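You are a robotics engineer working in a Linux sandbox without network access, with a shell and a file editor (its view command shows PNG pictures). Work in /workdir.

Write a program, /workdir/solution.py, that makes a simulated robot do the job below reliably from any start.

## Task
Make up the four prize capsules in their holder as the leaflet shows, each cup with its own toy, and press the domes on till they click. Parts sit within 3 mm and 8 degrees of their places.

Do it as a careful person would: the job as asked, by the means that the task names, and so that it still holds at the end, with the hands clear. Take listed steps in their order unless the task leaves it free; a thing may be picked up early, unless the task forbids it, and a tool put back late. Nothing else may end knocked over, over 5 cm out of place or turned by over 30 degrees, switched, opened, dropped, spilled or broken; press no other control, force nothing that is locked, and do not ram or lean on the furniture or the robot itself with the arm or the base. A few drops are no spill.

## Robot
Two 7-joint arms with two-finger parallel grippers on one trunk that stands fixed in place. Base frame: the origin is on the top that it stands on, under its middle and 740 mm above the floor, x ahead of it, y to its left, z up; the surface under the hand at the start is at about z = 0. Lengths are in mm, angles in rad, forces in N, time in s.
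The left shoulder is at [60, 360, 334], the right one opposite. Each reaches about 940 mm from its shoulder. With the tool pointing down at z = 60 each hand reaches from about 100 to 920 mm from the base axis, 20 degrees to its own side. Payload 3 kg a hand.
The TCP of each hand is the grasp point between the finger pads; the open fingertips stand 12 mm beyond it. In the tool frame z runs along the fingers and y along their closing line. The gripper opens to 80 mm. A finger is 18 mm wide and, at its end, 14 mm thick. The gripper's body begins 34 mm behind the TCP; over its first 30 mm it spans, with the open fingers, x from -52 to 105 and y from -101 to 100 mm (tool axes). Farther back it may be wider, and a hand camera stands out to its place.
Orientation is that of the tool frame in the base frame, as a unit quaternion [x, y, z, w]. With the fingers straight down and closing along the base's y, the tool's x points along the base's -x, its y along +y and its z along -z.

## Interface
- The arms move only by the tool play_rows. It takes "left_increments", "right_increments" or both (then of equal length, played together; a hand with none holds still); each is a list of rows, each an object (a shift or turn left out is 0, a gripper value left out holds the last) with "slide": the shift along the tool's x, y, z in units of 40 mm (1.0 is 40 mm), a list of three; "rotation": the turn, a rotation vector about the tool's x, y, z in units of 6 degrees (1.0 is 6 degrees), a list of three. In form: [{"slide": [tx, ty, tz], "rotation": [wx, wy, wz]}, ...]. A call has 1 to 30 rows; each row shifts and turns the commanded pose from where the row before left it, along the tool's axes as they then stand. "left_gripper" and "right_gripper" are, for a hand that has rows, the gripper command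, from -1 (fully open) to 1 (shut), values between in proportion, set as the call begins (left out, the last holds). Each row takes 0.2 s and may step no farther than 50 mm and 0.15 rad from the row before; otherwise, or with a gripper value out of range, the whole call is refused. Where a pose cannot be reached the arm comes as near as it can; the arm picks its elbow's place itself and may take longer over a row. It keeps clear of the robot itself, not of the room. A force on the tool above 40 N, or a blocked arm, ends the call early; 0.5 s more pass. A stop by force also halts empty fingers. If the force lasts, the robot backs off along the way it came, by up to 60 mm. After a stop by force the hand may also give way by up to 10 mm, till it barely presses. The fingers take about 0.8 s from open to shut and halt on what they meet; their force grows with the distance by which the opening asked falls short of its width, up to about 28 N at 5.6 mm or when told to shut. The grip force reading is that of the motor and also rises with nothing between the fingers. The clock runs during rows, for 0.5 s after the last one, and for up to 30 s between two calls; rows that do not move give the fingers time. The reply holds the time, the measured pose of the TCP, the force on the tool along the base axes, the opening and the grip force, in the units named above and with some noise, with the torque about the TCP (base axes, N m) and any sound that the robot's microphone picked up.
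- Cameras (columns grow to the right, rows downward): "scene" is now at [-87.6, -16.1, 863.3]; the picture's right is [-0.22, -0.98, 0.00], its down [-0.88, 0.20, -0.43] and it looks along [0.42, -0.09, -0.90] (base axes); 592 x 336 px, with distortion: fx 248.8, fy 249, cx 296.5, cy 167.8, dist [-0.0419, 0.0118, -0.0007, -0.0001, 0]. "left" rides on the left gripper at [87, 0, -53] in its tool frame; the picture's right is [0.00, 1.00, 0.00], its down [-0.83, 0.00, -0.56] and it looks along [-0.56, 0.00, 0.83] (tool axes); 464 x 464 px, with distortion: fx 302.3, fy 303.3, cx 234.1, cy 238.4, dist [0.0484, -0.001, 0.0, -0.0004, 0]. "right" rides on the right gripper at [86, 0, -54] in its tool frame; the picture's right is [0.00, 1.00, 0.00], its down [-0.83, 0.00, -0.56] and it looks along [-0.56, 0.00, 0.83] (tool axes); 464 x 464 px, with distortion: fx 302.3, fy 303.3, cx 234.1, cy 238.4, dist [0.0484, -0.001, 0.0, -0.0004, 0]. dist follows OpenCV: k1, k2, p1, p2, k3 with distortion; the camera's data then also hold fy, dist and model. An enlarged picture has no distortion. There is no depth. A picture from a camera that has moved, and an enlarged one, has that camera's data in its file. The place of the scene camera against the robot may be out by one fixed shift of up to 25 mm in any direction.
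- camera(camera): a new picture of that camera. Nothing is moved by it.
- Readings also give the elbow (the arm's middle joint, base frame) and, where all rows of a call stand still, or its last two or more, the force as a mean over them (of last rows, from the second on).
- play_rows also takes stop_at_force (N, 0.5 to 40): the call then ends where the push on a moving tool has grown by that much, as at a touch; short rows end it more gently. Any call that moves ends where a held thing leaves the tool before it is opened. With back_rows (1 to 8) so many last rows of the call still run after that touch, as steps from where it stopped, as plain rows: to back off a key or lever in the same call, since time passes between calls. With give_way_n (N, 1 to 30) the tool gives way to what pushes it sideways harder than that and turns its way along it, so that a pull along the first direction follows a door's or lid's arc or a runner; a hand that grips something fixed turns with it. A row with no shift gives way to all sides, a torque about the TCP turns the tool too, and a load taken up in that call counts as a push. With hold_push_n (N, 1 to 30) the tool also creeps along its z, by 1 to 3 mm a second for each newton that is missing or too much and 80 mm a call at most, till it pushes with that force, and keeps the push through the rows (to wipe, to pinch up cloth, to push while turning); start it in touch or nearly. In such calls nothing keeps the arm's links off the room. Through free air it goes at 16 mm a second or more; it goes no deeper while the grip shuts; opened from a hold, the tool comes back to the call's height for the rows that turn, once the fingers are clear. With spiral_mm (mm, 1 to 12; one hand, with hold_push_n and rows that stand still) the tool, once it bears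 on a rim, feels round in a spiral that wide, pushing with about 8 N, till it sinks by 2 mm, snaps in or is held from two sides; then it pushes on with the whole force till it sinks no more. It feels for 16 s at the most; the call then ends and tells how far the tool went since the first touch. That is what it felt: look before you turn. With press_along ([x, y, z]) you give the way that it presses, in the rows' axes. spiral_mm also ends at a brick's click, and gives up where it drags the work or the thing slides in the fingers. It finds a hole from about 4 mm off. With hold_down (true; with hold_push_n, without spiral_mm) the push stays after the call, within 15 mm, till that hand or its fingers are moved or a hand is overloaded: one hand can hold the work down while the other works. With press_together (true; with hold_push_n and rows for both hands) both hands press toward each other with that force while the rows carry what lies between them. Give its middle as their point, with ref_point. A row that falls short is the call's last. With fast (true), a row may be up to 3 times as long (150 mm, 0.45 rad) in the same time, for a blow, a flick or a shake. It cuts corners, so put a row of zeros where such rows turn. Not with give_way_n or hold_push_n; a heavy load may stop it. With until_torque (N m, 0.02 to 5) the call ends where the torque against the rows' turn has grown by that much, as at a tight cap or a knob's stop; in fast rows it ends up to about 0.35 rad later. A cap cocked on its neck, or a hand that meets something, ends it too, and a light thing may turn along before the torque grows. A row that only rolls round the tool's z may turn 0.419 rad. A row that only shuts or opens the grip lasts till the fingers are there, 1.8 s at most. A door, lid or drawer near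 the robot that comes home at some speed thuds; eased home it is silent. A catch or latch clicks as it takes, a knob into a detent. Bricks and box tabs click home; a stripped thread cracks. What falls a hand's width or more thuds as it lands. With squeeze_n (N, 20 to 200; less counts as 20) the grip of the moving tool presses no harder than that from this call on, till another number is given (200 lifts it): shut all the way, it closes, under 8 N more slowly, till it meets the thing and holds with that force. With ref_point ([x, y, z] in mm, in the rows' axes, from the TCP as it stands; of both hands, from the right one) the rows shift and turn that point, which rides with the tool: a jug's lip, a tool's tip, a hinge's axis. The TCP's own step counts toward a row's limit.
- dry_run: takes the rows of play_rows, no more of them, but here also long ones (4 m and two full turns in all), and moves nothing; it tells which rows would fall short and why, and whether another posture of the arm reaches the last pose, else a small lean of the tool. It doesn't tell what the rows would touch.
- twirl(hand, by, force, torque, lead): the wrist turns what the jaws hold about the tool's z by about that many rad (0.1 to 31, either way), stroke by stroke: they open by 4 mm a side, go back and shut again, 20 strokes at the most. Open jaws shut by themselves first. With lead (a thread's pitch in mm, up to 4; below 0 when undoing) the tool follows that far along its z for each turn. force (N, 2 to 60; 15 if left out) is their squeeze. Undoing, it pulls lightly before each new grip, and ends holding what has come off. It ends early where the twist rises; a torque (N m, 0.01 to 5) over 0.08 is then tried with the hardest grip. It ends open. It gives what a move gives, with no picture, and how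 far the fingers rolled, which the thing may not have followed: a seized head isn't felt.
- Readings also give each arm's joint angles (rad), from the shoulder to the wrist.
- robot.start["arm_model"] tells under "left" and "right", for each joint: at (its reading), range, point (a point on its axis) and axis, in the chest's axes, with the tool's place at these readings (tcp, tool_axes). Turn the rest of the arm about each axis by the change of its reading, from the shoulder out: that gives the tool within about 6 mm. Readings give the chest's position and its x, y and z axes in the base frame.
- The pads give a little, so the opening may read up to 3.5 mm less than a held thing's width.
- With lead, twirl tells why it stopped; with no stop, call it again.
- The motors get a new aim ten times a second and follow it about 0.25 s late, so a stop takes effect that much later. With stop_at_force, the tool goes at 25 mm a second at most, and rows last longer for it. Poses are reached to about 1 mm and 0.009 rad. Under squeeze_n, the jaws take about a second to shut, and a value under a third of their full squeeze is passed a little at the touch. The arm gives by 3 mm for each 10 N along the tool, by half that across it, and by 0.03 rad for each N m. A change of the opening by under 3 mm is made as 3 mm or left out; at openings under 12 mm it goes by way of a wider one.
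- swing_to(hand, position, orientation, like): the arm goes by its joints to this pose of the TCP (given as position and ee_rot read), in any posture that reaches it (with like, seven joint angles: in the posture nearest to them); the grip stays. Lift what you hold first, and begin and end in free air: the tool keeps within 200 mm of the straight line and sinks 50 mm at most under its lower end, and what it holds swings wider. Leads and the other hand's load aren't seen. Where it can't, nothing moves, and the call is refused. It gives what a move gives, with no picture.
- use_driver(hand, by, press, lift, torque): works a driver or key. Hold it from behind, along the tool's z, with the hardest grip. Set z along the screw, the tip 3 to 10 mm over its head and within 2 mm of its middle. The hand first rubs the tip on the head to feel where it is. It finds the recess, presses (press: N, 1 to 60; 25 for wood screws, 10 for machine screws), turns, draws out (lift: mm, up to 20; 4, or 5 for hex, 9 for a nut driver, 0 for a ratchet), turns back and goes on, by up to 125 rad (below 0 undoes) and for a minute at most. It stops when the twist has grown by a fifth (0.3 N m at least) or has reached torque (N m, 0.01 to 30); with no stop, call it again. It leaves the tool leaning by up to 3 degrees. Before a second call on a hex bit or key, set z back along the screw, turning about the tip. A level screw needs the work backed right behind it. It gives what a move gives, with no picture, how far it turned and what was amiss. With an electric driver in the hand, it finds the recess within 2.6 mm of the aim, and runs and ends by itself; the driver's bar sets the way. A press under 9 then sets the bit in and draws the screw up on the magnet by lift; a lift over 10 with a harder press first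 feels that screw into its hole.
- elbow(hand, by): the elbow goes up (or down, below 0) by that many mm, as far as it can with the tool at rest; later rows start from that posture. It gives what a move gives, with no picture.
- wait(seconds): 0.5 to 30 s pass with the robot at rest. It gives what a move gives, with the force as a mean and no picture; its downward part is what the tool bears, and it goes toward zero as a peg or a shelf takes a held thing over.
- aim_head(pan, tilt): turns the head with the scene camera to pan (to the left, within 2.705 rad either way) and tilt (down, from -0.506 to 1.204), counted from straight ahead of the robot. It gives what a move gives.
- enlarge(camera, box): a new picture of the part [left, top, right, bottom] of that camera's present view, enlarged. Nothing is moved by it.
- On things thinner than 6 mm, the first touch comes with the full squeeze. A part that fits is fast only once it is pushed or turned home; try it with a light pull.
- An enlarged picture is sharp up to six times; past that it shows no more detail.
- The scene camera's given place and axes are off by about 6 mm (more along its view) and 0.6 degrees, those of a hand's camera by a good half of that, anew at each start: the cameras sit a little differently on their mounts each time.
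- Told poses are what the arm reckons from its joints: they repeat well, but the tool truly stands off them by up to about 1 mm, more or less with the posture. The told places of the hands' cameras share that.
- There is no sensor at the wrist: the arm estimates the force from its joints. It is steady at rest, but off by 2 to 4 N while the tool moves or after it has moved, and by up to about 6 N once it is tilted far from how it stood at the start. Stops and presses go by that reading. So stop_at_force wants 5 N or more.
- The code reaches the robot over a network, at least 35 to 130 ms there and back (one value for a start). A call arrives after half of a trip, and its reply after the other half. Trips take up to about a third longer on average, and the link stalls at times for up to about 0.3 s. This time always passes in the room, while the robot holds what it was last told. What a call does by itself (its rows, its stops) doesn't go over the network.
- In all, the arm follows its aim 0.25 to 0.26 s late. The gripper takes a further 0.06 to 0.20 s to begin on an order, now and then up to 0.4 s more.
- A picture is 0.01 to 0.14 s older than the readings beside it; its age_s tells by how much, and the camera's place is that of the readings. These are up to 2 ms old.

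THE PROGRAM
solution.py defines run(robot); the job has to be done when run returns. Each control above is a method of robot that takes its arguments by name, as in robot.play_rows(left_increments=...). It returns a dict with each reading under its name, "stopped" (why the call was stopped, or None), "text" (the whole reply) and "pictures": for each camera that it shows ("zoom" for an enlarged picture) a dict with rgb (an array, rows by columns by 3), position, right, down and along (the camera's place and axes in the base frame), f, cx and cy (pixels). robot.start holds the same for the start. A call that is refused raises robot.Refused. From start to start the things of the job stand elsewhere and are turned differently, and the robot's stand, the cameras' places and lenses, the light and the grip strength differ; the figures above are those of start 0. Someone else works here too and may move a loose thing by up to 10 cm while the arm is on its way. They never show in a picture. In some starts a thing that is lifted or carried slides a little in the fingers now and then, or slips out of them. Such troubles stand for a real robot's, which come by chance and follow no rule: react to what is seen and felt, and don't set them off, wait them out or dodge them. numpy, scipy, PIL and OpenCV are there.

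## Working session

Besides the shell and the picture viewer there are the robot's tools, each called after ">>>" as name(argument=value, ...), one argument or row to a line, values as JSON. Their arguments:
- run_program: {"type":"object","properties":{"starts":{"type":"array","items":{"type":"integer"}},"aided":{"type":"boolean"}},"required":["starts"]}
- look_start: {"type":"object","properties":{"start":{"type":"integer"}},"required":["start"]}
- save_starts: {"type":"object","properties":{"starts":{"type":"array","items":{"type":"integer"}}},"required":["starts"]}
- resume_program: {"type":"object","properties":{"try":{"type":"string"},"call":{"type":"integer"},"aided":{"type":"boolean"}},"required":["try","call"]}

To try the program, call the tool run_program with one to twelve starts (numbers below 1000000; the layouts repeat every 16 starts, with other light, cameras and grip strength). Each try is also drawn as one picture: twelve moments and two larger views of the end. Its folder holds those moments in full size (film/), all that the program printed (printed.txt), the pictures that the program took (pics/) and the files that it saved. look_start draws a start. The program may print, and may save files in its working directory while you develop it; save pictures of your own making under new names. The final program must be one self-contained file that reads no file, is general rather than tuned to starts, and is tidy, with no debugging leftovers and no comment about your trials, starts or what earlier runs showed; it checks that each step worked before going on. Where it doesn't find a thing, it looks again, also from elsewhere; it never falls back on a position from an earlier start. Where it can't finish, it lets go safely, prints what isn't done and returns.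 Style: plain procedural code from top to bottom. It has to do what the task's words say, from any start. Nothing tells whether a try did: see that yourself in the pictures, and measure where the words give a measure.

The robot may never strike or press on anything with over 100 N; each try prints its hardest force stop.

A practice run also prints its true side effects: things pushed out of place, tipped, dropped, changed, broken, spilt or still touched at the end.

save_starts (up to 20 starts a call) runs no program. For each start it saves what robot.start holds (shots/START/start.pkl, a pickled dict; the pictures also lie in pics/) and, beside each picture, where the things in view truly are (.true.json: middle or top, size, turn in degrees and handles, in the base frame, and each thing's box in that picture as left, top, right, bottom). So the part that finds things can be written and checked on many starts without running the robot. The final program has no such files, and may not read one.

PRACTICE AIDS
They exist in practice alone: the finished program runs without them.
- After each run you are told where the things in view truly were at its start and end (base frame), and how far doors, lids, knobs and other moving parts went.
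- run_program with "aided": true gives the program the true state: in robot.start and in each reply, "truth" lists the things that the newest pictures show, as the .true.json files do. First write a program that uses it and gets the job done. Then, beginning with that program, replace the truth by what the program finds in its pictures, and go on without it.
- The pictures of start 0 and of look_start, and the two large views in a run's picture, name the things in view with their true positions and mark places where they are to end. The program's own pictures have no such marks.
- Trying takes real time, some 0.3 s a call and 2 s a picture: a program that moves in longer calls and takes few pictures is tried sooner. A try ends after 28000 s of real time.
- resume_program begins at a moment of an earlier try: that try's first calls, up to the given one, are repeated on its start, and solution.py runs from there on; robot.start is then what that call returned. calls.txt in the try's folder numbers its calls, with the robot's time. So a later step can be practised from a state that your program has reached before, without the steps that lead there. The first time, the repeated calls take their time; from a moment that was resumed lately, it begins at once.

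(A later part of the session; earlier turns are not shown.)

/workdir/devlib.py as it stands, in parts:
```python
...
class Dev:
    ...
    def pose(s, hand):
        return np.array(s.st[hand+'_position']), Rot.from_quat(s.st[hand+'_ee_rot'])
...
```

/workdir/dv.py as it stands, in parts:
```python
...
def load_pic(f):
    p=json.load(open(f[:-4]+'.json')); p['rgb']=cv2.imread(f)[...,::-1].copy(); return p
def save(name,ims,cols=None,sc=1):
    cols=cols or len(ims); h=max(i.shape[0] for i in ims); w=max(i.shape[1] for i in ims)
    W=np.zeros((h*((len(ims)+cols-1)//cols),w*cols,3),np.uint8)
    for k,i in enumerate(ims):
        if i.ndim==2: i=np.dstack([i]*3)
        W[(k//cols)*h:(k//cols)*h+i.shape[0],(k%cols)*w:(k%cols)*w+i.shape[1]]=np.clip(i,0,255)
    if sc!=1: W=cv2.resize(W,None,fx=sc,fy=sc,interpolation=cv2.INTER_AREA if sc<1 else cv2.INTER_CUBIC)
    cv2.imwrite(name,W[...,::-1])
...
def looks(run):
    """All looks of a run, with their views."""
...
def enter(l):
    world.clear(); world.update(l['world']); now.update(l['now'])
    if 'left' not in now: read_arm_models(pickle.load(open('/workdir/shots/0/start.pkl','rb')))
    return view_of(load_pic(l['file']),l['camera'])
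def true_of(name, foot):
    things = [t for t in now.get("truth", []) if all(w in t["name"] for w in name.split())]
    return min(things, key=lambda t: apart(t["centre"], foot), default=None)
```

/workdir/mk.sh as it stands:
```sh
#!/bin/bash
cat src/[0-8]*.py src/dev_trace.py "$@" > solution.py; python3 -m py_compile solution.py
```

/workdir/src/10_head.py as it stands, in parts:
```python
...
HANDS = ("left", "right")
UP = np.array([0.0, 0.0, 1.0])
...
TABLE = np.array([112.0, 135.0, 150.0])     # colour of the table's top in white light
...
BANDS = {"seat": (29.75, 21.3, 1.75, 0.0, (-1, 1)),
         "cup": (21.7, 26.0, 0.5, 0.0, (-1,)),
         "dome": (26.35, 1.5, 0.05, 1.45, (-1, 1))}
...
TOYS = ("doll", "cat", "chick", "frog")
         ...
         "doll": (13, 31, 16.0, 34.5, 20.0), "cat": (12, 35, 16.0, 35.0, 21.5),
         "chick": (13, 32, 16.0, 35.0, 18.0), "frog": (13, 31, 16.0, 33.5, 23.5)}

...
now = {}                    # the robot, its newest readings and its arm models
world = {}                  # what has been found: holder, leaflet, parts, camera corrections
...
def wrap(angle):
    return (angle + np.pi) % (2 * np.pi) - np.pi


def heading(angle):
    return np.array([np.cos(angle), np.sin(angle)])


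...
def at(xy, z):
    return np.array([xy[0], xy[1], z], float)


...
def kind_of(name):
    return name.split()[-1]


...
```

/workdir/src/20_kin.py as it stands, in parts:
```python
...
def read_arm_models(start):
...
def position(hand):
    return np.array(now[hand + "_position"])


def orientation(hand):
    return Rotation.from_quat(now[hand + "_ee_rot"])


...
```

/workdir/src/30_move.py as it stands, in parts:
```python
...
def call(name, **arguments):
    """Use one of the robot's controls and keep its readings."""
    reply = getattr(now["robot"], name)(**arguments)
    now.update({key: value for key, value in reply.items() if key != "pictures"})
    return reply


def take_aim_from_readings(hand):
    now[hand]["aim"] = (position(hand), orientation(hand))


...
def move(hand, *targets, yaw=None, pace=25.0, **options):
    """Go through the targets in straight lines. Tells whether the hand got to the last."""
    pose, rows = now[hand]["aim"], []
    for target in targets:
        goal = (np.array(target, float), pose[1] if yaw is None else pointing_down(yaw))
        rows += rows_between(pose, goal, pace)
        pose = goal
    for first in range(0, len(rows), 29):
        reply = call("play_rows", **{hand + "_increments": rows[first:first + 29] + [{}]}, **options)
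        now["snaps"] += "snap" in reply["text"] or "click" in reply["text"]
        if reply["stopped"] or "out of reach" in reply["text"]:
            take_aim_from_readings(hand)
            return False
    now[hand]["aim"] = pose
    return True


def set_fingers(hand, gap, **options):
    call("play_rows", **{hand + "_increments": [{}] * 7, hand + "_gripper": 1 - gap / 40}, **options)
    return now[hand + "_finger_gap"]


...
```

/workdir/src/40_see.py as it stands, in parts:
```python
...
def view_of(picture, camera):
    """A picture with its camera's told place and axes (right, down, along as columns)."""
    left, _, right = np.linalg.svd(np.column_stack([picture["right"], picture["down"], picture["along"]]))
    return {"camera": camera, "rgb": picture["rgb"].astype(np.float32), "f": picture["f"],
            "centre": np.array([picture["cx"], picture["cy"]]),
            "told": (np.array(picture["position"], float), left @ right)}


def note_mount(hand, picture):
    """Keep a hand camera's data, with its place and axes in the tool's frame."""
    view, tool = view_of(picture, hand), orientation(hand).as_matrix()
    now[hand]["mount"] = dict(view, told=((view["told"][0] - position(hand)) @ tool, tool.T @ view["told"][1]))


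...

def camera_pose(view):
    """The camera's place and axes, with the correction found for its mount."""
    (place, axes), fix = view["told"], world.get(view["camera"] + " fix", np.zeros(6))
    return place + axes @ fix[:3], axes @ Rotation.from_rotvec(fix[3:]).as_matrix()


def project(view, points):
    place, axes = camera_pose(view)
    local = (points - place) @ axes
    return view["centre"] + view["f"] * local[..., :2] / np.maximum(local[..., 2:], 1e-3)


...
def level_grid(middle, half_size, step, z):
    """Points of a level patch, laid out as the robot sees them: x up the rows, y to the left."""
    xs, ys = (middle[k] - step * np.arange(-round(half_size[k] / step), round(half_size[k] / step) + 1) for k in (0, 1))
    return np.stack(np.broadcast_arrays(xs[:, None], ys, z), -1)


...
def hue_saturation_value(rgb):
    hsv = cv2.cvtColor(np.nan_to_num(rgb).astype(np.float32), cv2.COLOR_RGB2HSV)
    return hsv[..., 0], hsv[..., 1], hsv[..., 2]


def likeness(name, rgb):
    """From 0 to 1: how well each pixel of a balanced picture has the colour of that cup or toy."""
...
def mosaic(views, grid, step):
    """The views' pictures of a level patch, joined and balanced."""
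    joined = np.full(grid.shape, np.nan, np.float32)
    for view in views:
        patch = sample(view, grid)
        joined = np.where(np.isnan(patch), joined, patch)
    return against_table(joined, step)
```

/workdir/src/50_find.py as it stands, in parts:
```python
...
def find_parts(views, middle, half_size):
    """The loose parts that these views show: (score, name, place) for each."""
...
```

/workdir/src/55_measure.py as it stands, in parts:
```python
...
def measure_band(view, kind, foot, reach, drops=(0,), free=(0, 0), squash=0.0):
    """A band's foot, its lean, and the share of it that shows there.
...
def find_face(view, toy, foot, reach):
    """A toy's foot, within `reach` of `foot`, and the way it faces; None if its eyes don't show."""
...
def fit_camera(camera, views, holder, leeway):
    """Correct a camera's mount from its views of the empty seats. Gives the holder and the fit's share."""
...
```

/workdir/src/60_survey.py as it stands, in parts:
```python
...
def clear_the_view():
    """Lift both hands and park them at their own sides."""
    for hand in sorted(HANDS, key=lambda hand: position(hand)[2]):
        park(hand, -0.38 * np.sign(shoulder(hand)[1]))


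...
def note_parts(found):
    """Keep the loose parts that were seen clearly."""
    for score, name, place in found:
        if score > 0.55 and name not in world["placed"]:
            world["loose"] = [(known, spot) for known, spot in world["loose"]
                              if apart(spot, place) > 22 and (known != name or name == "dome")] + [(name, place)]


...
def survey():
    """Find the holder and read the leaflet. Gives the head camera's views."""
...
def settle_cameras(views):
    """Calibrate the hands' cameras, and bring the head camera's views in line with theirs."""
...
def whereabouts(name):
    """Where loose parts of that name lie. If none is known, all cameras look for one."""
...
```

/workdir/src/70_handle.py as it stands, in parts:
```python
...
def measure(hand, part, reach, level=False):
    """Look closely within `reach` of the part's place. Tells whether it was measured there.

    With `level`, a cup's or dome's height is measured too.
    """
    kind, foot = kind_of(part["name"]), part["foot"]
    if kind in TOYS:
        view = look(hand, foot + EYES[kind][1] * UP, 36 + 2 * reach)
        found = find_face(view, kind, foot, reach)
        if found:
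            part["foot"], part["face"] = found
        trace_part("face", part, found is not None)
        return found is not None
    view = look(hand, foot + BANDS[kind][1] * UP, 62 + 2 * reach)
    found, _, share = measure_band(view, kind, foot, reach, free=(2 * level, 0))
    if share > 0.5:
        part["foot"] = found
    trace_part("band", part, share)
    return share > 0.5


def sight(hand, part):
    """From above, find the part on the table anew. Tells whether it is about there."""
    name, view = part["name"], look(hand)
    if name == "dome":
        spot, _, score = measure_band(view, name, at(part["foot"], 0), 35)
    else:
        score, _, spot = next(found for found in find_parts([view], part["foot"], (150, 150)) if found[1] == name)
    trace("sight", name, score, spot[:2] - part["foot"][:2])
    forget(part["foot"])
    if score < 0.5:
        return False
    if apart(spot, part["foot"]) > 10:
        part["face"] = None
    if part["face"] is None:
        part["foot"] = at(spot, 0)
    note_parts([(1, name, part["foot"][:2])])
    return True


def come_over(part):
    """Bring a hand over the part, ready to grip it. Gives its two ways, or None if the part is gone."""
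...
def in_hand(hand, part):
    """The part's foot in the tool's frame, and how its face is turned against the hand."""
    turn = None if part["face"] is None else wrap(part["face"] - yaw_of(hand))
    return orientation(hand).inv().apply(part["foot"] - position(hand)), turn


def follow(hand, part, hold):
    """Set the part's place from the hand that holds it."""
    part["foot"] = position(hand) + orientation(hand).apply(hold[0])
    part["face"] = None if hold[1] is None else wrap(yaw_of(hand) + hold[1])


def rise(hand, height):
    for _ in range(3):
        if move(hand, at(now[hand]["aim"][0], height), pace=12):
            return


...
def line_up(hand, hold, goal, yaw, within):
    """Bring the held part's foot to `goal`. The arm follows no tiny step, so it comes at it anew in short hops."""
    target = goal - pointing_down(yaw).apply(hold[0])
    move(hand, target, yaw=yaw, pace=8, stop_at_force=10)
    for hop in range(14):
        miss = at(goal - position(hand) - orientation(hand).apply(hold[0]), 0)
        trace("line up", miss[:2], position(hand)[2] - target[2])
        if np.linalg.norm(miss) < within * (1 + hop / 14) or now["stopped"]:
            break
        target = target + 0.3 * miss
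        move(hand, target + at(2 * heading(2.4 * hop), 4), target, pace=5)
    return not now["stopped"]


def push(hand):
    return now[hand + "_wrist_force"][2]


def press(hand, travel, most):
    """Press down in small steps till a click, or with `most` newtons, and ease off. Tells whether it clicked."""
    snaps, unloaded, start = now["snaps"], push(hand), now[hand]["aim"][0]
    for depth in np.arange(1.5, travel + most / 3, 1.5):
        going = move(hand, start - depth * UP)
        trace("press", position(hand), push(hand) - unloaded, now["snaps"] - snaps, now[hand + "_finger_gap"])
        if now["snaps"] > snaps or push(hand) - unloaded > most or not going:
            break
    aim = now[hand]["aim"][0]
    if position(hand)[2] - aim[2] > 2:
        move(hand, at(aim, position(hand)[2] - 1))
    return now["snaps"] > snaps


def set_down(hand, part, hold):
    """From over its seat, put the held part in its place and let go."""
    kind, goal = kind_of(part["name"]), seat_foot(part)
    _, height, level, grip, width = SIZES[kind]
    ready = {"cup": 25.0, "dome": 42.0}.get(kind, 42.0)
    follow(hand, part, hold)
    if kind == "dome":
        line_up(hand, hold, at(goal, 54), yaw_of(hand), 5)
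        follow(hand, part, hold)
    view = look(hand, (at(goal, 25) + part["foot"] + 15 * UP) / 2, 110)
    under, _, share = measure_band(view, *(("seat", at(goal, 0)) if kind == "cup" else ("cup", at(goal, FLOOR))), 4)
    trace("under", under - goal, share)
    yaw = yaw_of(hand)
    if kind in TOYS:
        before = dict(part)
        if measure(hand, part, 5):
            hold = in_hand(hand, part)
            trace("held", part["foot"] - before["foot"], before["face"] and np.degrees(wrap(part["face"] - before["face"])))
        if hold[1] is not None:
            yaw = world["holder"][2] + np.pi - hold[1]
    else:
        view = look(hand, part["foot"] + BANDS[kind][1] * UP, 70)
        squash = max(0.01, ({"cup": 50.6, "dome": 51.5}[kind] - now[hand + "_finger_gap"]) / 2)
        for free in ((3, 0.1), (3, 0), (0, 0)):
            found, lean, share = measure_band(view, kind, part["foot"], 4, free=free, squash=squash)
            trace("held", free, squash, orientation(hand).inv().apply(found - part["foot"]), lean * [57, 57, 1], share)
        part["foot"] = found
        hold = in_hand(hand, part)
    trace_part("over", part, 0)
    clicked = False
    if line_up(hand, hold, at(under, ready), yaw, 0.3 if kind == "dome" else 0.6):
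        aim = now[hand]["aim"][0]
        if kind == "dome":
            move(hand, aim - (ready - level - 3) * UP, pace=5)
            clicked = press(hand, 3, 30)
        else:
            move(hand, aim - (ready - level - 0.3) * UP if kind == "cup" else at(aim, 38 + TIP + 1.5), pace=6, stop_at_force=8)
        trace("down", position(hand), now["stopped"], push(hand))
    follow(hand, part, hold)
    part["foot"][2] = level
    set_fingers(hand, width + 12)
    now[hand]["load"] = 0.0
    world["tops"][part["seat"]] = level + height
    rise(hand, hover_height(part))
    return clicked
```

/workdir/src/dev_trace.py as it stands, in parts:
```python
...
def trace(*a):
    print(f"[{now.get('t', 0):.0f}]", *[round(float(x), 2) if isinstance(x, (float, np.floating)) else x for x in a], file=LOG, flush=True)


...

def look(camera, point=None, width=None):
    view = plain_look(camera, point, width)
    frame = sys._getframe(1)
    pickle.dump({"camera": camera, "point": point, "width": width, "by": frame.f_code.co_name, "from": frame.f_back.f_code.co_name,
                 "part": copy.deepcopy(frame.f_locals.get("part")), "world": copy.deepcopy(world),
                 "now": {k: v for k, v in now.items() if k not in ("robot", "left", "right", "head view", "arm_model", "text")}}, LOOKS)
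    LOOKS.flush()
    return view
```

View /workdir/pics/a.png

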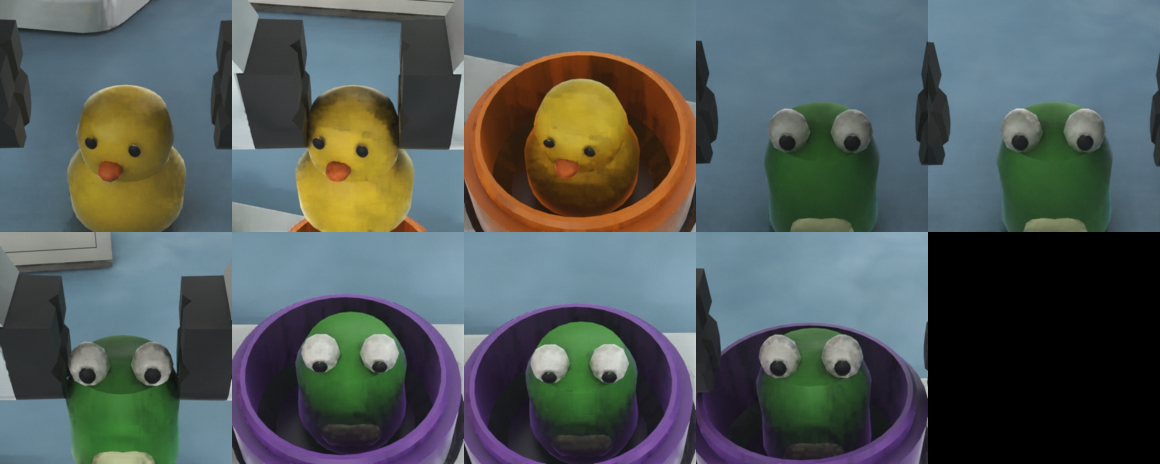

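```bash
cd /workdir && python3 - <<'E'
from dv import *
import dv
dv.trace=lambda *a: None
run='runs/013_start0'
L=looks(run); s=pickle.load(open('shots/0/start.pkl','rb'))
M={}
for h in HANDS:
    now.update(s); v=view_of(s['pictures'][h],h); R=orientation(h).as_matrix(); M[h]=((v['told'][0]-position(h))@R,R.T@v['told'][1])
def rigid(l):
    v=enter(l); h=l['camera']; R=orientation(h).as_matrix(); t=(position(h)+R@M[h][0],R@M[h][1])
    D=v['told'][0]-t[0]; rot=Rotation.from_matrix(v['told'][1]@t[1].T).as_rotvec()
    return dict(v,told=t),D,np.degrees(rot)
FIX={}
for h in HANDS:
    C=[l for l in L if l['camera']==h and l['by']=='calibrate']; V=[rigid(l)[0] for l in C[1:]]
    H,sh=fit_camera(h,V,world['holder'],np.array([4, 4, 7, 0.006, 0.006, 0.006, 10, 10, 0.05])); FIX[h]=world[h+' fix']; print(h,H,sh,FIX[h]*[1,1,1,57,57,57])
for k,l in enumerate(L):
    if l['camera']=='scene' or l['by']!='measure' or l['from']=='come_over': continue
    v,D,rot=rigid(l); h=l['camera']; world[h+' fix']=FIX[h]; p=l['part']; n=kind_of(p['name']); t=true_of(p['name'],p['foot']); T=at(t['centre'],t['foot_top_z'][0])
    if n in TOYS:
        r=find_face(v,n,at(T,p['foot'][2]),6)
        if not r: continue
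        f=r[0]
    else: f=measure_band(v,n,at(T,T[2]),4,free=(2,0))[0]
    print(k,h,n,l['from'],'D',D,'rot',rot,'err',f-T,'in hand',orientation(h).inv().apply(f-position(h)))
E
```

```text
left [290.39 -80.34   0.  ] 0.9445266272189349 [-3.08  2.46  3.72 -0.01 -0.14 -0.02]
right [289.94 -80.18  -0.  ] 0.9521707137601177 [-3.68  2.89  0.75  0.11  0.01 -0.01]
18 right cup take_up D [-0.04 -0.02 -0.24] rot [ 0.06  0.03 -0.06] err [0.41 0.67 0.39] in hand [ 0.14  0.13 23.61]
21 right cup sits_right D [ 0.37 -0.46 -0.32] rot [-0.01  0.01  0.  ] err [0.17 0.32 0.02] in hand [ 0.02 -0.31 70.08]
25 right cup take_up D [ 0.1  -0.19 -0.23] rot [ 0.11 -0.04  0.01] err [ 0.11 -0.01 -0.04] in hand [-0.52  0.52 23.74]
28 right cup sits_right D [ 0.17 -0.05 -0.56] rot [ 0.   -0.09 -0.05] err [-0.49  0.54 -0.15] in hand [-1.58 -0.02 70.25]
32 right cup take_up D [-0.15  0.16  0.16] rot [ 0.06  0.05 -0.02] err [-0.58  0.31 -0.17] in hand [ 0.12 -0.39 24.07]
35 right cup sits_right D [ 0.19  0.26 -0.28] rot [ 0.06  0.02 -0.06] err [ 0.47 -0.37 -0.14] in hand [ 0.04 -0.2  69.84]
39 left cup take_up D [ 0.69 -0.88  0.36] rot [0.04 0.06 0.02] err [0.75 0.26 0.09] in hand [ 0.34  1.61 24.31]
42 left cup sits_right D [ 0.63 -1.02  0.39] rot [0.03 0.12 0.05] err [ 0.73 -0.88 -0.16] in hand [-0.39  0.08 70.36]
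52 left doll take_up D [-1.61 -1.31  0.25] rot [0.04 0.09 0.1 ] err [ 0.76 -0.79  0.  ] in hand [-0.71 -1.23 34.5 ]
54 left doll set_down D [ 0.19 -0.1  -0.05] rot [0.02 0.02 0.04] err [ 0.23 -0.06  0.  ] in hand [-0.87  0.24 34.3 ]
55 left doll sits_right D [ 0.09 -0.17  0.25] rot [0.01 0.01 0.12] err [-0.06 -0.38  0.  ] in hand [-0.05  0.42 79.7 ]
77 right cat sits_right D [ 0.21 -0.26 -0.04] rot [ 0.11 -0.01 -0.03] err [-0.01 -0.32  0.  ] in hand [ 0.71  0.14 80.7 ]
79 right cat take_up D [-0.03  0.06 -0.24] rot [ 0.1  -0.   -0.16] err [ 0.02 -0.46  0.  ] in hand [-0.07 -0.42 34.9 ]
81 right cat set_down D [-0.09 -0.04 -0.03] rot [-0.    0.02 -0.08] err [-0.55 -0.5   0.3 ] in hand [ 0.01  0.17 34.9 ]
82 right cat sits_right D [ 0.2  -0.   -0.03] rot [0.   0.02 0.01] err [-0.53 -0.14  0.  ] in hand [ 0.2   0.32 80.8 ]
88 left chick take_up D [-0.24 -2.79  0.13] rot [-0.07  0.06  0.11] err [ 0.57 -0.98  0.  ] in hand [ 1.69 -0.96 34.9 ]
90 left chick set_down D [-0.24  0.05  0.3 ] rot [0.02 0.09 0.  ] err [ 1.21 -0.21 -0.2 ] in hand [ 1.71  0.12 34.9 ]
91 left chick sits_right D [-0.4  -0.04  0.43] rot [0.07 0.03 0.13] err [0.87 0.4  0.  ] in hand [ 1.72 -0.34 80.8 ]
97 left frog take_up D [-0.14 -2.83  0.28] rot [0.07 0.11 0.03] err [ 0.24 -0.52  0.  ] in hand [ 1.55 -1.09 33.41]
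110 left frog take_up D [-0.34 -2.61  0.45] rot [0.06 0.01 0.14] err [-0.61 -0.54  0.  ] in hand [ 1.53 -1.04 33.1 ]
112 left frog set_down D [ 0.22 -0.21  0.07] rot [0.07 0.08 0.1 ] err [ 0.85 -0.21  0.  ] in hand [ 1.52  0.25 33.  ]
113 left frog sits_right D [-0.08 -0.48  0.27] rot [0.06 0.04 0.17] err [ 1.28 -0.1   0.  ] in hand [-0.93 -1.23 79.2 ]
116 left frog sits_right D [ 0.12 -0.08  0.27] rot [0.06 0.07 0.11] err [ 1.38 -0.18  0.  ] in hand [-0.    1.88 79.  ]
118 left frog take_up D [ 0.22 -0.2   0.17] rot [0.01 0.08 0.01] err [1.72 0.07 0.  ] in hand [-0.43  1.88 34.3 ]
120 left frog sits_right D [-0.28 -0.11  0.25] rot [0.11 0.07 0.06] err [ 1.28 -0.62  0.  ] in hand [-0.67 -2.6  79.11]
122 left frog take_up D [-0.02 -0.31  0.44] rot [0.02 0.03 0.1 ] err [1.64 0.01 0.  ] in hand [-1.09  2.19 34.39]
```

```bash
cd /workdir
python3 - <<'E'
p='/workdir/src/40_see.py'; s=open(p).read()
i=s.index('def look('); j=s.index('def camera_pose')
s=s[:i]+'''def standing(camera):
    """A camera's data as it stands now. A hand's camera is placed by the hand's own pose."""
    if camera == "scene":
        return now["head view"]
    view, tool = now[camera]["mount"], orientation(camera).as_matrix()
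    return dict(view, told=(position(camera) + tool @ view["told"][0], tool @ view["told"][1]))


def look(camera, point=None, width=None):
    """A new picture without distortion: all that the camera sees, or so many mm of it round a point."""
    view = standing(camera)
    size = np.array(view["rgb"].shape[1::-1])
    middle = half = size / 2
    if point is not None:
        place, axes = camera_pose(view)
        half = half * np.clip(width * view["f"] / ((point - place) @ axes[:, 2]) / size[0], 1 / 6, 1)
        middle = np.clip(project(view, point), half, size - half)
    picture = call("enlarge", camera=camera, box=[round(edge) for edge in (*(middle - half), *(middle + half))])
    return dict(view_of(picture["pictures"]["zoom"], camera), told=standing(camera)["told"])


'''+s[j:]
open(p,'w').write(s)
p='/workdir/src/dev_trace.py'; s=open(p).read()
s=s.replace('{"camera": camera, "point"','{"camera": camera, "told": view["told"], "point"')
open(p,'w').write(s)
p='/workdir/dv.py'; s=open(p).read()
s=s.replace("return view_of(load_pic(l['file']),l['camera'])","v=view_of(load_pic(l['file']),l['camera']); v['told']=l.get('told',v['told']); return v")
open(p,'w').write(s)
E
cat > e9.py <<'E'


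def run(robot):
    now.update(robot.start, robot=robot, snaps=0)
    world.update(loose=[], placed=[], tops=[BANDS["seat"][1]] * 4)
    read_arm_models(robot.start)
    for hand in HANDS:
        take_aim_from_readings(hand)
        note_mount(hand, robot.start["pictures"][hand])
        rise(hand, 390)
    clear_the_view()
    views = survey()
    settle_cameras(views)
    note_parts(find_parts(views, (310, 0), (320, 760)))
    part = {"name": "frog", "seat": 1, "foot": at(whereabouts("frog")[0], 0), "face": None}
    way = come_over(part)[0]; hand = way["hand"]
    for tip, off, opening in [(19, 0, 12), (19, 1.5, 12), (19, -1.5, 12), (17, 0, 12), (17, 1.5, 12), (20, 0, 12), (20, 1.5, 12), (19, 0, 5), (19, 1.5, 5), (19, 0, 30), (19, 1.5, 30), (19,3,12)]:
        set_fingers(hand, 43)
        yaw = part["face"] + np.pi
        spot = part["foot"][:2] + off * heading(yaw)
        move(hand, at(spot, 50), at(spot, tip + 12), yaw=yaw, pace=10)
        measure(hand, part, 6); a = in_hand(hand, part)
        set_fingers(hand, 0, squeeze_n=20); z = position(hand)[2]; gap = now[hand + "_finger_gap"]
        move(hand, at(spot, 70)); move(hand, at(spot, 50.7 - 16), pace=6)
        follow(hand, part, a); measure(hand, part, 6); b = in_hand(hand, part); before = dict(part)
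        set_fingers(hand, gap + opening)
        part["foot"] = at(part["foot"], 0); measure(hand, part, 8); c = in_hand(hand, part)
        print(tip, off, opening, "z", z, gap, a[0], b[0], "drop", round(before["foot"][2], 1), (c[0] - b[0])[:2], np.degrees(wrap(np.array([b[1] - a[1], c[1] - b[1]]))), true_of("frog", spot)["tilt"])
E
./mk.sh e9.py
```

```text
(no output)
```

>>> run_program(
  starts=[0],
  aided=true,
)

```text
start 0: the program ran to its end; ended at 207 s after 153 calls; force stops 0; side effects: none; picture: runs/014_start0/film.png
truly, at the start (base frame, mm): pink capsule cup middle [82.0, 184.0, 13.0], turned 34.0 degrees; toy doll middle [198.0, -45.0, 16.0], turned 23.0 degrees; blue capsule cup middle [312.0, 185.0, 13.0], turned 163.0 degrees; toy cat middle [306.0, 258.0, 18.0], turned 11.0 degrees; orange capsule cup middle [229.0, 289.0, 13.0], turned -108.0 degrees; toy chick middle [118.0, -204.0, 16.0], turned 118.0 degrees; purple capsule cup middle [391.0, 300.0, 13.0], turned -136.0 degrees; toy frog middle [197.0, 8.0, 15.0], turned 126.0 degrees; clear capsule dome middle [216.0, -342.0, 16.0], turned 37.0 degrees; clear capsule dome middle [400.0, -273.0, 16.0], turned 149.0 degrees; clear capsule dome middle [82.0, -117.0, 16.0], turned 34.0 degrees; clear capsule dome middle [193.0, -434.0, 16.0], turned -82.0 degrees; capsule leaflet middle [575.0, 34.0, 133.0], turned -83.0 degrees; gift box leaflet middle [851.0, 280.0, 133.0], turned 90.0 degrees
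truly, at the end (base frame, mm): pink capsule cup middle [82.0, 184.0, 13.0], turned 34.0 degrees; toy doll middle [198.0, -45.0, 16.0], turned 23.0 degrees; orange capsule cup middle [229.0, 289.0, 13.0], turned -108.0 degrees; toy chick middle [118.0, -204.0, 16.0], turned 118.0 degrees; toy frog middle [195.0, 7.0, 15.0], turned 125.0 degrees; clear capsule dome middle [216.0, -342.0, 16.0], turned 37.0 degrees; clear capsule dome middle [400.0, -273.0, 16.0], turned 149.0 degrees; clear capsule dome middle [82.0, -117.0, 16.0], turned 34.0 degrees; clear capsule dome middle [193.0, -434.0, 16.0], turned -82.0 degrees; capsule leaflet middle [575.0, 34.0, 133.0], turned -83.0 degrees
19 0 12 z 31.0 23.0 [-0.68  0.34 31.  ] [-0.79  0.05 31.  ] drop 3.7 [-0.56  3.23] [-0.31  0.25] 0
19 1.5 12 z 31.2 23.0 [ 0.95 -0.16 31.2 ] [ 0.93  0.13 31.2 ] drop 3.4 [-0.02 -0.04] [ 0.2  -0.07] 0
19 -1.5 12 z 30.7 23.3 [-1.8  -0.03 30.8 ] [-1.94  0.14 30.8 ] drop 3.6 [ 0.23 -0.06] [0.23 0.  ] 0
17 0 12 z 28.5 23.5 [-0.63 -0.22 28.5 ] [-0.73  0.09 28.5 ] drop 5.7 [-0.09  0.04] [-0.15  0.  ] 0
17 1.5 12 z 28.4 23.5 [ 1.19 -0.48 28.4 ] [ 1.19  0.11 28.4 ] drop 5.4 [0.24 0.07] [0.01 0.22] 0
20 0 12 z 31.6 23.0 [-0.22 -0.14 31.6 ] [-0.28  0.14 31.6 ] drop 2.6 [ 0.22 -1.66] [0.11 0.24] 0
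20 1.5 12 z 31.6 23.0 [ 1.2   0.11 31.6 ] [ 1.14  0.13 31.6 ] drop 2.0 [0.23 0.02] [-0.09  0.11] 0
19 0 5 z 29.7 23.3 [-0.76 -0.13 29.8 ] [-0.91  0.17 29.8 ] drop 3.7 [ 0.2  -2.05] [ 0.3  -0.19] 0
19 1.5 5 z 30.0 23.3 [ 1.16 -0.03 30.1 ] [ 1.    0.17 30.1 ] drop 3.6 [ 0.38 -1.48] [-0.26 -0.24] 0
19 0 30 z 29.6 23.3 [-0.33 -0.17 29.7 ] [-0.48  0.14 29.7 ] drop 3.7 [ 0.16 -0.01] [ 0.2  -0.36] 0
19 1.5 30 z 29.5 23.3 [ 1.06  0.26 29.5 ] [ 0.99  0.07 29.5 ] drop 3.8 [-0.16  1.18] [-0.29 -0.98] 0
19 3 12 z 29.2 23.5 [ 2.64 -0.11 29.2 ] [ 2.6   0.11 29.2 ] drop 4.0 [0.04 0.19] [-0.19 -0.  ] 0
```

```bash
cd /workdir && sed -n '44,62p' runs/014_start0/calls.txt | tr '\n' ';'; grep -E "face|sight" runs/014_start0/trace.txt | head -6
python3 - <<'E'
p='/workdir/e9.py'; s=open(p).read()
i=s.index('    for tip, off')
s=s[:i]+'''    for tip, off, opening in [(19, 0, o) for o in (1,1,1,1,2,2,2,2,3,3,3,3,1,1,2,2)]:
        set_fingers(hand, 43)
        yaw = part["face"] + np.pi
        spot = part["foot"][:2] + off * heading(yaw)
        move(hand, at(spot, 50), at(spot, tip + 12), yaw=yaw, pace=10); z0 = position(hand) - at(spot, tip + 12)
        measure(hand, part, 6); a = in_hand(hand, part)
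        set_fingers(hand, 0, squeeze_n=20); z = position(hand)[2]; gap = now[hand + "_finger_gap"]
        move(hand, at(spot, 70)); move(hand, at(spot, 50.7 - 16), pace=6)
        follow(hand, part, a); measure(hand, part, 6); b = in_hand(hand, part); before = dict(part)
        g1 = set_fingers(hand, gap + opening)
        part["foot"] = at(part["foot"], 0); measure(hand, part, 8); c = in_hand(hand, part)
        set_fingers(hand, gap + 14)
        measure(hand, part, 8); d = in_hand(hand, part)
        print(opening, z0, "z", z, gap, g1, "drop", round(before["foot"][2], 1), (c[0] - b[0])[:2], (d[0] - b[0])[:2], np.degrees(wrap(np.array([b[1] - a[1], d[1] - b[1]]))))
'''
open(p,'w').write(s)
E
./mk.sh e9.py
```

```text
44 62.2 s enlarge;45 62.4 s enlarge;46 64.8 s play_rows;47 66.5 s play_rows;48 66.6 s enlarge;49 69.4 s play_rows;50 70.5 s play_rows;51 72.5 s play_rows;52 72.5 s enlarge;53 74.7 s play_rows;54 74.7 s enlarge;55 77.0 s play_rows;56 78.5 s play_rows;57 78.5 s enlarge;58 81.2 s play_rows;59 82.3 s play_rows;60 84.2 s play_rows;61 84.3 s enlarge;62 86.5 s play_rows;[52] sight frog 1.0 [4.5 1.5]
[52] face frog [198.72  10.     0.  ] 36.3 True | err [1.72 2.   0.  ] tilt 0 yaw err 0.3
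[62] sight frog 0.78 [ 0.  -1.5]
[62] face frog [196.87   7.59   0.  ] 36.4 True | err [-0.13 -0.41  0.  ] tilt 0 yaw err 0.4
[66] face frog [196.86   7.22   0.  ] 36.4 True | err [-0.14 -0.78  0.  ] tilt 0 yaw err 0.4
[72] face frog [196.38   7.85   3.7 ] 36.1 True | err [-0.62 -1.15 -0.3 ] tilt 0 yaw err 0.1
```

>>> run_program(
  starts=[0],
  aided=true,
)

```text
start 0: the program ran to its end; ended at 287 s after 221 calls; force stops 0; side effects: none; picture: runs/015_start0/film.png
truly, at the start (base frame, mm): pink capsule cup middle [82.0, 184.0, 13.0], turned 34.0 degrees; toy doll middle [198.0, -45.0, 16.0], turned 23.0 degrees; blue capsule cup middle [312.0, 185.0, 13.0], turned 163.0 degrees; toy cat middle [306.0, 258.0, 18.0], turned 11.0 degrees; orange capsule cup middle [229.0, 289.0, 13.0], turned -108.0 degrees; toy chick middle [118.0, -204.0, 16.0], turned 118.0 degrees; purple capsule cup middle [391.0, 300.0, 13.0], turned -136.0 degrees; toy frog middle [197.0, 8.0, 15.0], turned 126.0 degrees; clear capsule dome middle [216.0, -342.0, 16.0], turned 37.0 degrees; clear capsule dome middle [400.0, -273.0, 16.0], turned 149.0 degrees; clear capsule dome middle [82.0, -117.0, 16.0], turned 34.0 degrees; clear capsule dome middle [193.0, -434.0, 16.0], turned -82.0 degrees; capsule leaflet middle [575.0, 34.0, 133.0], turned -83.0 degrees; gift box leaflet middle [851.0, 280.0, 133.0], turned 90.0 degrees
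truly, at the end (base frame, mm): pink capsule cup middle [82.0, 184.0, 13.0], turned 34.0 degrees; toy doll middle [198.0, -45.0, 16.0], turned 23.0 degrees; orange capsule cup middle [229.0, 289.0, 13.0], turned -108.0 degrees; toy chick middle [118.0, -204.0, 16.0], turned 118.0 degrees; toy frog middle [200.0, 7.0, 15.0], turned 124.0 degrees; clear capsule dome middle [216.0, -342.0, 16.0], turned 37.0 degrees; clear capsule dome middle [400.0, -273.0, 16.0], turned 149.0 degrees; clear capsule dome middle [82.0, -117.0, 16.0], turned 34.0 degrees; clear capsule dome middle [193.0, -434.0, 16.0], turned -82.0 degrees; capsule leaflet middle [575.0, 34.0, 133.0], turned -83.0 degrees
1 [ 0.09 -0.39 -0.5 ] z 30.8 23.3 23.3 drop 4.4 [-0.8   0.15] [-0.69  0.09] [-0.03 -0.54]
1 [-0.05 -0.11 -0.2 ] z 30.8 23.0 24.0 drop 3.5 [-0.03  0.1 ] [0.06 0.11] [ 0.22 -0.04]
1 [ 0.07  0.14 -0.4 ] z 30.5 23.3 24.2 drop 4.0 [0.34 0.04] [0.28 0.1 ] [0.07 0.25]
1 [ 0.28 -0.07 -0.1 ] z 31.0 23.0 23.5 drop 3.3 [ 0.02 -0.08] [ 0.01 -0.07] [-0.06 -0.1 ]
2 [ 0.03 -0.21 -0.5 ] z 30.5 23.3 25.2 drop 3.4 [ 0.15 -0.8 ] [ 0.07 -1.05] [0.67 0.01]
2 [ 0.11  0.53 -0.4 ] z 30.6 23.3 26.2 drop 3.7 [-0.    0.08] [-0.05  0.09] [-0.1  -0.01]
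2 [-0.51  0.   -0.7 ] z 30.3 23.3 24.7 drop 3.8 [-0.11  0.05] [-0.14  0.04] [ 0.14 -0.11]
2 [ 0.28  0.15 -0.6 ] z 30.3 23.3 25.2 drop 3.3 [0.05 0.54] [0.01 0.55] [-0.02  0.17]
3 [-0.22  0.08 -0.8 ] z 30.2 23.3 26.2 drop 3.4 [ 0.03 -0.03] [ 0.09 -0.02] [ 0.17 -0.23]
3 [-0.03 -0.16 -1.  ] z 30.0 23.3 26.2 drop 3.2 [-0.09  0.05] [-0.15  0.02] [0.12 0.03]
3 [ 0.05  0.14 -1.  ] z 30.0 23.3 26.2 drop 3.4 [ 0.45 -0.06] [ 0.41 -0.06] [ 0.21 -0.28]
3 [-0.15 -0.33 -1.2 ] z 29.8 23.3 26.4 drop 3.0 [0.44 0.85] [0.54 0.83] [ 0.07 -1.93]
1 [ 0.05  0.   -1.3 ] z 29.6 23.3 24.2 drop 3.3 [ 0.16 -0.  ] [ 0.13 -0.  ] [-0.09  0.11]
1 [-0.12  0.06 -1.3 ] z 29.7 23.3 24.0 drop 2.7 [ 0.48 -0.05] [ 0.46 -0.04] [-0.55  0.03]
2 [-0.01  0.38 -2.2 ] z 28.7 23.5 26.4 drop 4.0 [-0.33 -1.01] [-0.31 -1.02] [0.08 0.1 ]
2 [ 0.51 -0.03 -1.5 ] z 29.4 23.5 26.4 drop 3.3 [1.95 0.52] [1.96 0.53] [-0.2  -0.05]
```

```bash
cd /workdir && python3 - <<'E'
from dv import *
import dv
dv.trace=lambda *a: None
L=looks('runs/013_start0'); ims=[]; ms=[]
for k,l in enumerate(L):
    if l['by']=='sight' and l['part']['name'] in TOYS and len(ims)<12 and k not in(44,46,52):
        v=enter(l); n=l['part']['name']; t=true_of(n,l['part']['foot'])
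        G=level_grid(t['centre'],(150,150),1.5,15.); P=np.nan_to_num(mosaic([v],G,1.5))[65:136,65:136]
        h,s,val=hue_saturation_value(P)
        ch=np.log(P+4)-np.log(TABLE+4); c=np.ptp(ch,axis=2)
        ims.append(P); ms.append(np.dstack([likeness(n,P)*255,np.clip((c-0.1)/0.06,0,1)*255,0*c])); ms[-1][35,35]=(0,0,255)
save('pics/a.png',ims+ms,len(ims),1.6)
E
```

```text
(no output)
```

View /workdir/pics/a.png

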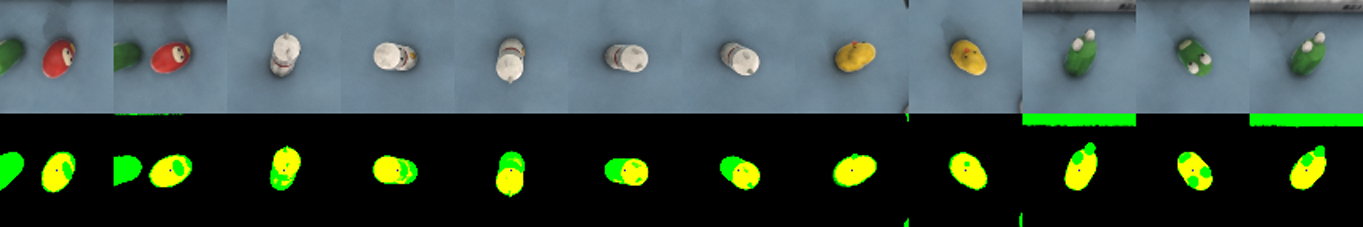

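```bash
cd /workdir
python3 - <<'E'
p='/workdir/src/50_find.py'; s=open(p).read()
s+='''

def toy_middle(view, spot):
    """The middle of the outline of the toy at `spot`."""
    step = 1.5
    grid = level_grid(spot, (90, 90), step, 15.0)
    solid = np.ptp(np.nan_to_num(np.log(mosaic([view], grid, step) / TABLE)), axis=2) > 0.13
    distance = np.linalg.norm(grid[..., :2] - spot, axis=2)
    labels = ndimage.label(ndimage.binary_opening(solid & (distance < 36), iterations=2))[0]
    inner = labels[(distance < 8) & (labels > 0)]
    return grid[labels == np.bincount(inner).argmax()].mean(0)[:2] if len(inner) else spot
'''
open(p,'w').write(s)

p='/workdir/src/30_move.py'; s=open(p).read()
s=s.replace('''    now[hand]["aim"] = pose
    return True


def set_fingers''','''    now[hand]["aim"] = (0.65 * pose[0] + 0.35 * position(hand), pose[1])
    return True


def sink(hand, depth, **options):
    """Go straight down by so much, or up, whatever bears on the hand. Tells whether it wasn't stopped."""
    place, turn = now[hand]["aim"]
    return_to = place - depth * UP
    going = move(hand, return_to, **options)
    if going:
        now[hand]["aim"] = (return_to, turn)
    return going


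def set_fingers''')
open(p,'w').write(s)

p='/workdir/src/10_head.py'; s=open(p).read()
s=s.replace('"frog": (13, 31, 16.0, 33.5, 23.5)','"frog": (13, 31, 16.0, 31.3, 23.0)')
open(p,'w').write(s)

p='/workdir/src/70_handle.py'; s=open(p).read()
s=s.replace('''    trace("sight", name''','''        spot = toy_middle(view, spot) if name in TOYS else spot
    trace("sight", name''')
i=s.index('def press'); j=s.index('def set_down')
s=s[:i]+'''def press(hand, travel, most):
    """Press down in small steps till a click, or with `most` newtons, and ease off. Tells whether it clicked."""
    snaps, unloaded = now["snaps"], push(hand)
    for _ in range(round((travel + most / 3) / 1.5)):
        going = sink(hand, 1.5)
        trace("press", position(hand), push(hand) - unloaded, now["snaps"] - snaps, now[hand + "_finger_gap"])
        if now["snaps"] > snaps or push(hand) - unloaded > most or not going:
            break
    bent = position(hand)[2] - now[hand]["aim"][0][2]
    if bent > 2:
        sink(hand, 1 - bent)
    trace("eased", position(hand), push(hand) - unloaded)
    return now["snaps"] > snaps


'''+s[j:]
s=s.replace("        target = target + 0.3 * miss\n","")
s=s.replace("move(hand, aim - (ready - level - 3) * UP, pace=5)","sink(hand, ready - level - 3, pace=5)")
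s=s.replace('''    set_fingers(hand, width + 12)
    now[hand]["load"] = 0.0''','''    if kind in TOYS:
        set_fingers(hand, now[hand + "_finger_gap"] + 1.6)
    set_fingers(hand, width + 12)
    now[hand]["load"] = 0.0''')
s=s.replace('''trace("held", part["foot"] - before["foot"],''','''trace("held", orientation(hand).inv().apply(part["foot"] - before["foot"]),''')
open(p,'w').write(s)
E
./mk.sh
cat > tr.sh <<'E'
#!/bin/bash
# tr.sh RUN FROM-PATTERN [TO-PATTERN]
grep -v -E "\] (swing|route|searched|votes|holder|leaflet width)" runs/$1*/trace.txt | sed -n "/$2/,${3:+/}${3:-\$}${3:+/}p" | cut -c1-${W:-200}
E
chmod +x tr.sh
```

```text
(no output)
```

>>> run_program(
  starts=[0],
  aided=true,
)

```text
start 0: the program ran to its end; ended at 78 s after 57 calls; force stops 0; side effects: none; picture: runs/016_start0/film.png
truly, at the start (base frame, mm): pink capsule cup middle [82.0, 184.0, 13.0], turned 34.0 degrees; toy doll middle [198.0, -45.0, 16.0], turned 23.0 degrees; blue capsule cup middle [312.0, 185.0, 13.0], turned 163.0 degrees; toy cat middle [306.0, 258.0, 18.0], turned 11.0 degrees; orange capsule cup middle [229.0, 289.0, 13.0], turned -108.0 degrees; toy chick middle [118.0, -204.0, 16.0], turned 118.0 degrees; purple capsule cup middle [391.0, 300.0, 13.0], turned -136.0 degrees; toy frog middle [197.0, 8.0, 15.0], turned 126.0 degrees; clear capsule dome middle [216.0, -342.0, 16.0], turned 37.0 degrees; clear capsule dome middle [400.0, -273.0, 16.0], turned 149.0 degrees; clear capsule dome middle [82.0, -117.0, 16.0], turned 34.0 degrees; clear capsule dome middle [193.0, -434.0, 16.0], turned -82.0 degrees; capsule leaflet middle [575.0, 34.0, 133.0], turned -83.0 degrees; gift box leaflet middle [851.0, 280.0, 133.0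], turned 90.0 degrees
truly, at the end (base frame, mm): pink capsule cup middle [1.0, 129.0, 13.0], turned 34.0 degrees; toy doll middle [198.0, -45.0, 16.0], turned 23.0 degrees; blue capsule cup middle [312.0, 185.0, 13.0], turned 163.0 degrees; toy cat middle [306.0, 258.0, 18.0], turned 11.0 degrees; orange capsule cup middle [229.0, 289.0, 13.0], turned -108.0 degrees; toy chick middle [118.0, -204.0, 16.0], turned 118.0 degrees; purple capsule cup middle [391.0, 300.0, 13.0], turned -136.0 degrees; toy frog middle [197.0, 8.0, 15.0], turned 126.0 degrees; clear capsule dome middle [216.0, -342.0, 16.0], turned 37.0 degrees; clear capsule dome middle [400.0, -273.0, 16.0], turned 149.0 degrees; clear capsule dome middle [82.0, -117.0, 16.0], turned 34.0 degrees; clear capsule dome middle [193.0, -434.0, 16.0], turned -82.0 degrees
Not done: no arm can get to the pink cup
```

```bash
cd /workdir && sed -n '/=====/,$p' runs/016_start0/trace.txt | cut -c1-220
```

```text
[46] ===== pink cup 0 [ 82.  184.5   0. ]
[46] route 1 [15. 30. 15.]
[51] swing right [ 82. 184.  70.] [ 0.4   0.97  1.13  2.13 -1.2   0.93  0.7 ] [ 0.43  0.93  1.09  2.13 -1.16  0.89  0.68] None
[51] sight pink cup 0.97 [-54.  -34.5]
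[51] route 4 [15. 30. 15.]
[54] swing right [172. 140. 155.] [ 0.64  0.38  0.88  2.23 -1.01  1.08  0.6 ] [ 0.64  0.38  0.88  2.23 -1.    1.08  0.59] None
[55] swing right [262.  96. 234.] [ 0.91  0.14  0.49  2.23 -0.87  1.22  0.51] [ 0.9   0.14  0.5   2.23 -0.87  1.22  0.51] None
[57] swing right [ 337. -229.  239.] [ 1.2  -0.13 -0.4   2.54 -0.58  1.58  0.34] [ 1.1  -0.13 -0.3   2.54 -0.57  1.57  0.33] None
[61] swing right [ 591. -642.  401.] [ 1.63 -0.25 -2.08  1.73  0.    1.29  0.  ] [ 1.58 -0.29 -2.    1.72 -0.04  1.3   0.03] None
[61] route 3 [15. 30. 15.]
[63] swing left [341. 391. 247.] [ 1.17 -0.86 -0.86  2.83 -1.05  1.68  0.6 ] [ 1.11 -0.81 -0.81  2.84 -1.02  1.62  0.57] None
[63] refused it found no way there; nothing moved
[63] route 2 [15. 30. 15.]
[63] refused it found no way there; nothing moved
[63] route None [ 9. 30. 15.]
[63] route 3 [ 7. 30. 15.]
[63] refused it found no way there; nothing moved
[63] route 5 [ 1. 30. 15.]
[71] swing left [428. 400. 170.] [-0.11 -0.22 -0.    2.81  0.    0.55  0.  ] [-0.1  -0.23 -0.01  2.81  0.    0.56  0.  ] None
[73] swing left [335. 122. 212.] [ 0.37 -0.47  0.64  3.01  1.05  0.14 -0.58] [ 0.34 -0.48  0.67  3.    1.07  0.15 -0.59] None
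[75] swing left [204.  83. 148.] [ 0.63 -0.24  0.98  3.01  1.58 -0.11 -0.87] [ 0.65 -0.24  0.96  3.02  1.53 -0.12 -0.83] None
[76] swing left [113. 109. 115.] [ 0.78 -0.07  1.2   3.01  1.84 -0.27 -1.02] [ 0.77 -0.08  1.23  3.01  1.84 -0.26 -1.01] None
[76] refused it found no way there; nothing moved
[76] route 2 [ 1. 30. 15.]
[78] swing left [ 70. 129.  97.] [ 0.8   0.07  1.28  2.97  1.97 -0.32 -0.3 ] [ 0.82  0.07  1.26  2.97  1.97 -0.33 -0.3 ] None
[78] refused it found no way there; nothing moved
[78] route 1 [-4. 30. 15.]
[78] refused it found no way there; nothing moved
[78] route 1 [-4. 30. 15.]
[78] refused it found no way there; nothing moved
[78] route 1 [-4. 30. 15.]
[78] refused it found no way there; nothing moved
[78] route 1 [-6. 30. 15.]
[78] refused it found no way there; nothing moved
```

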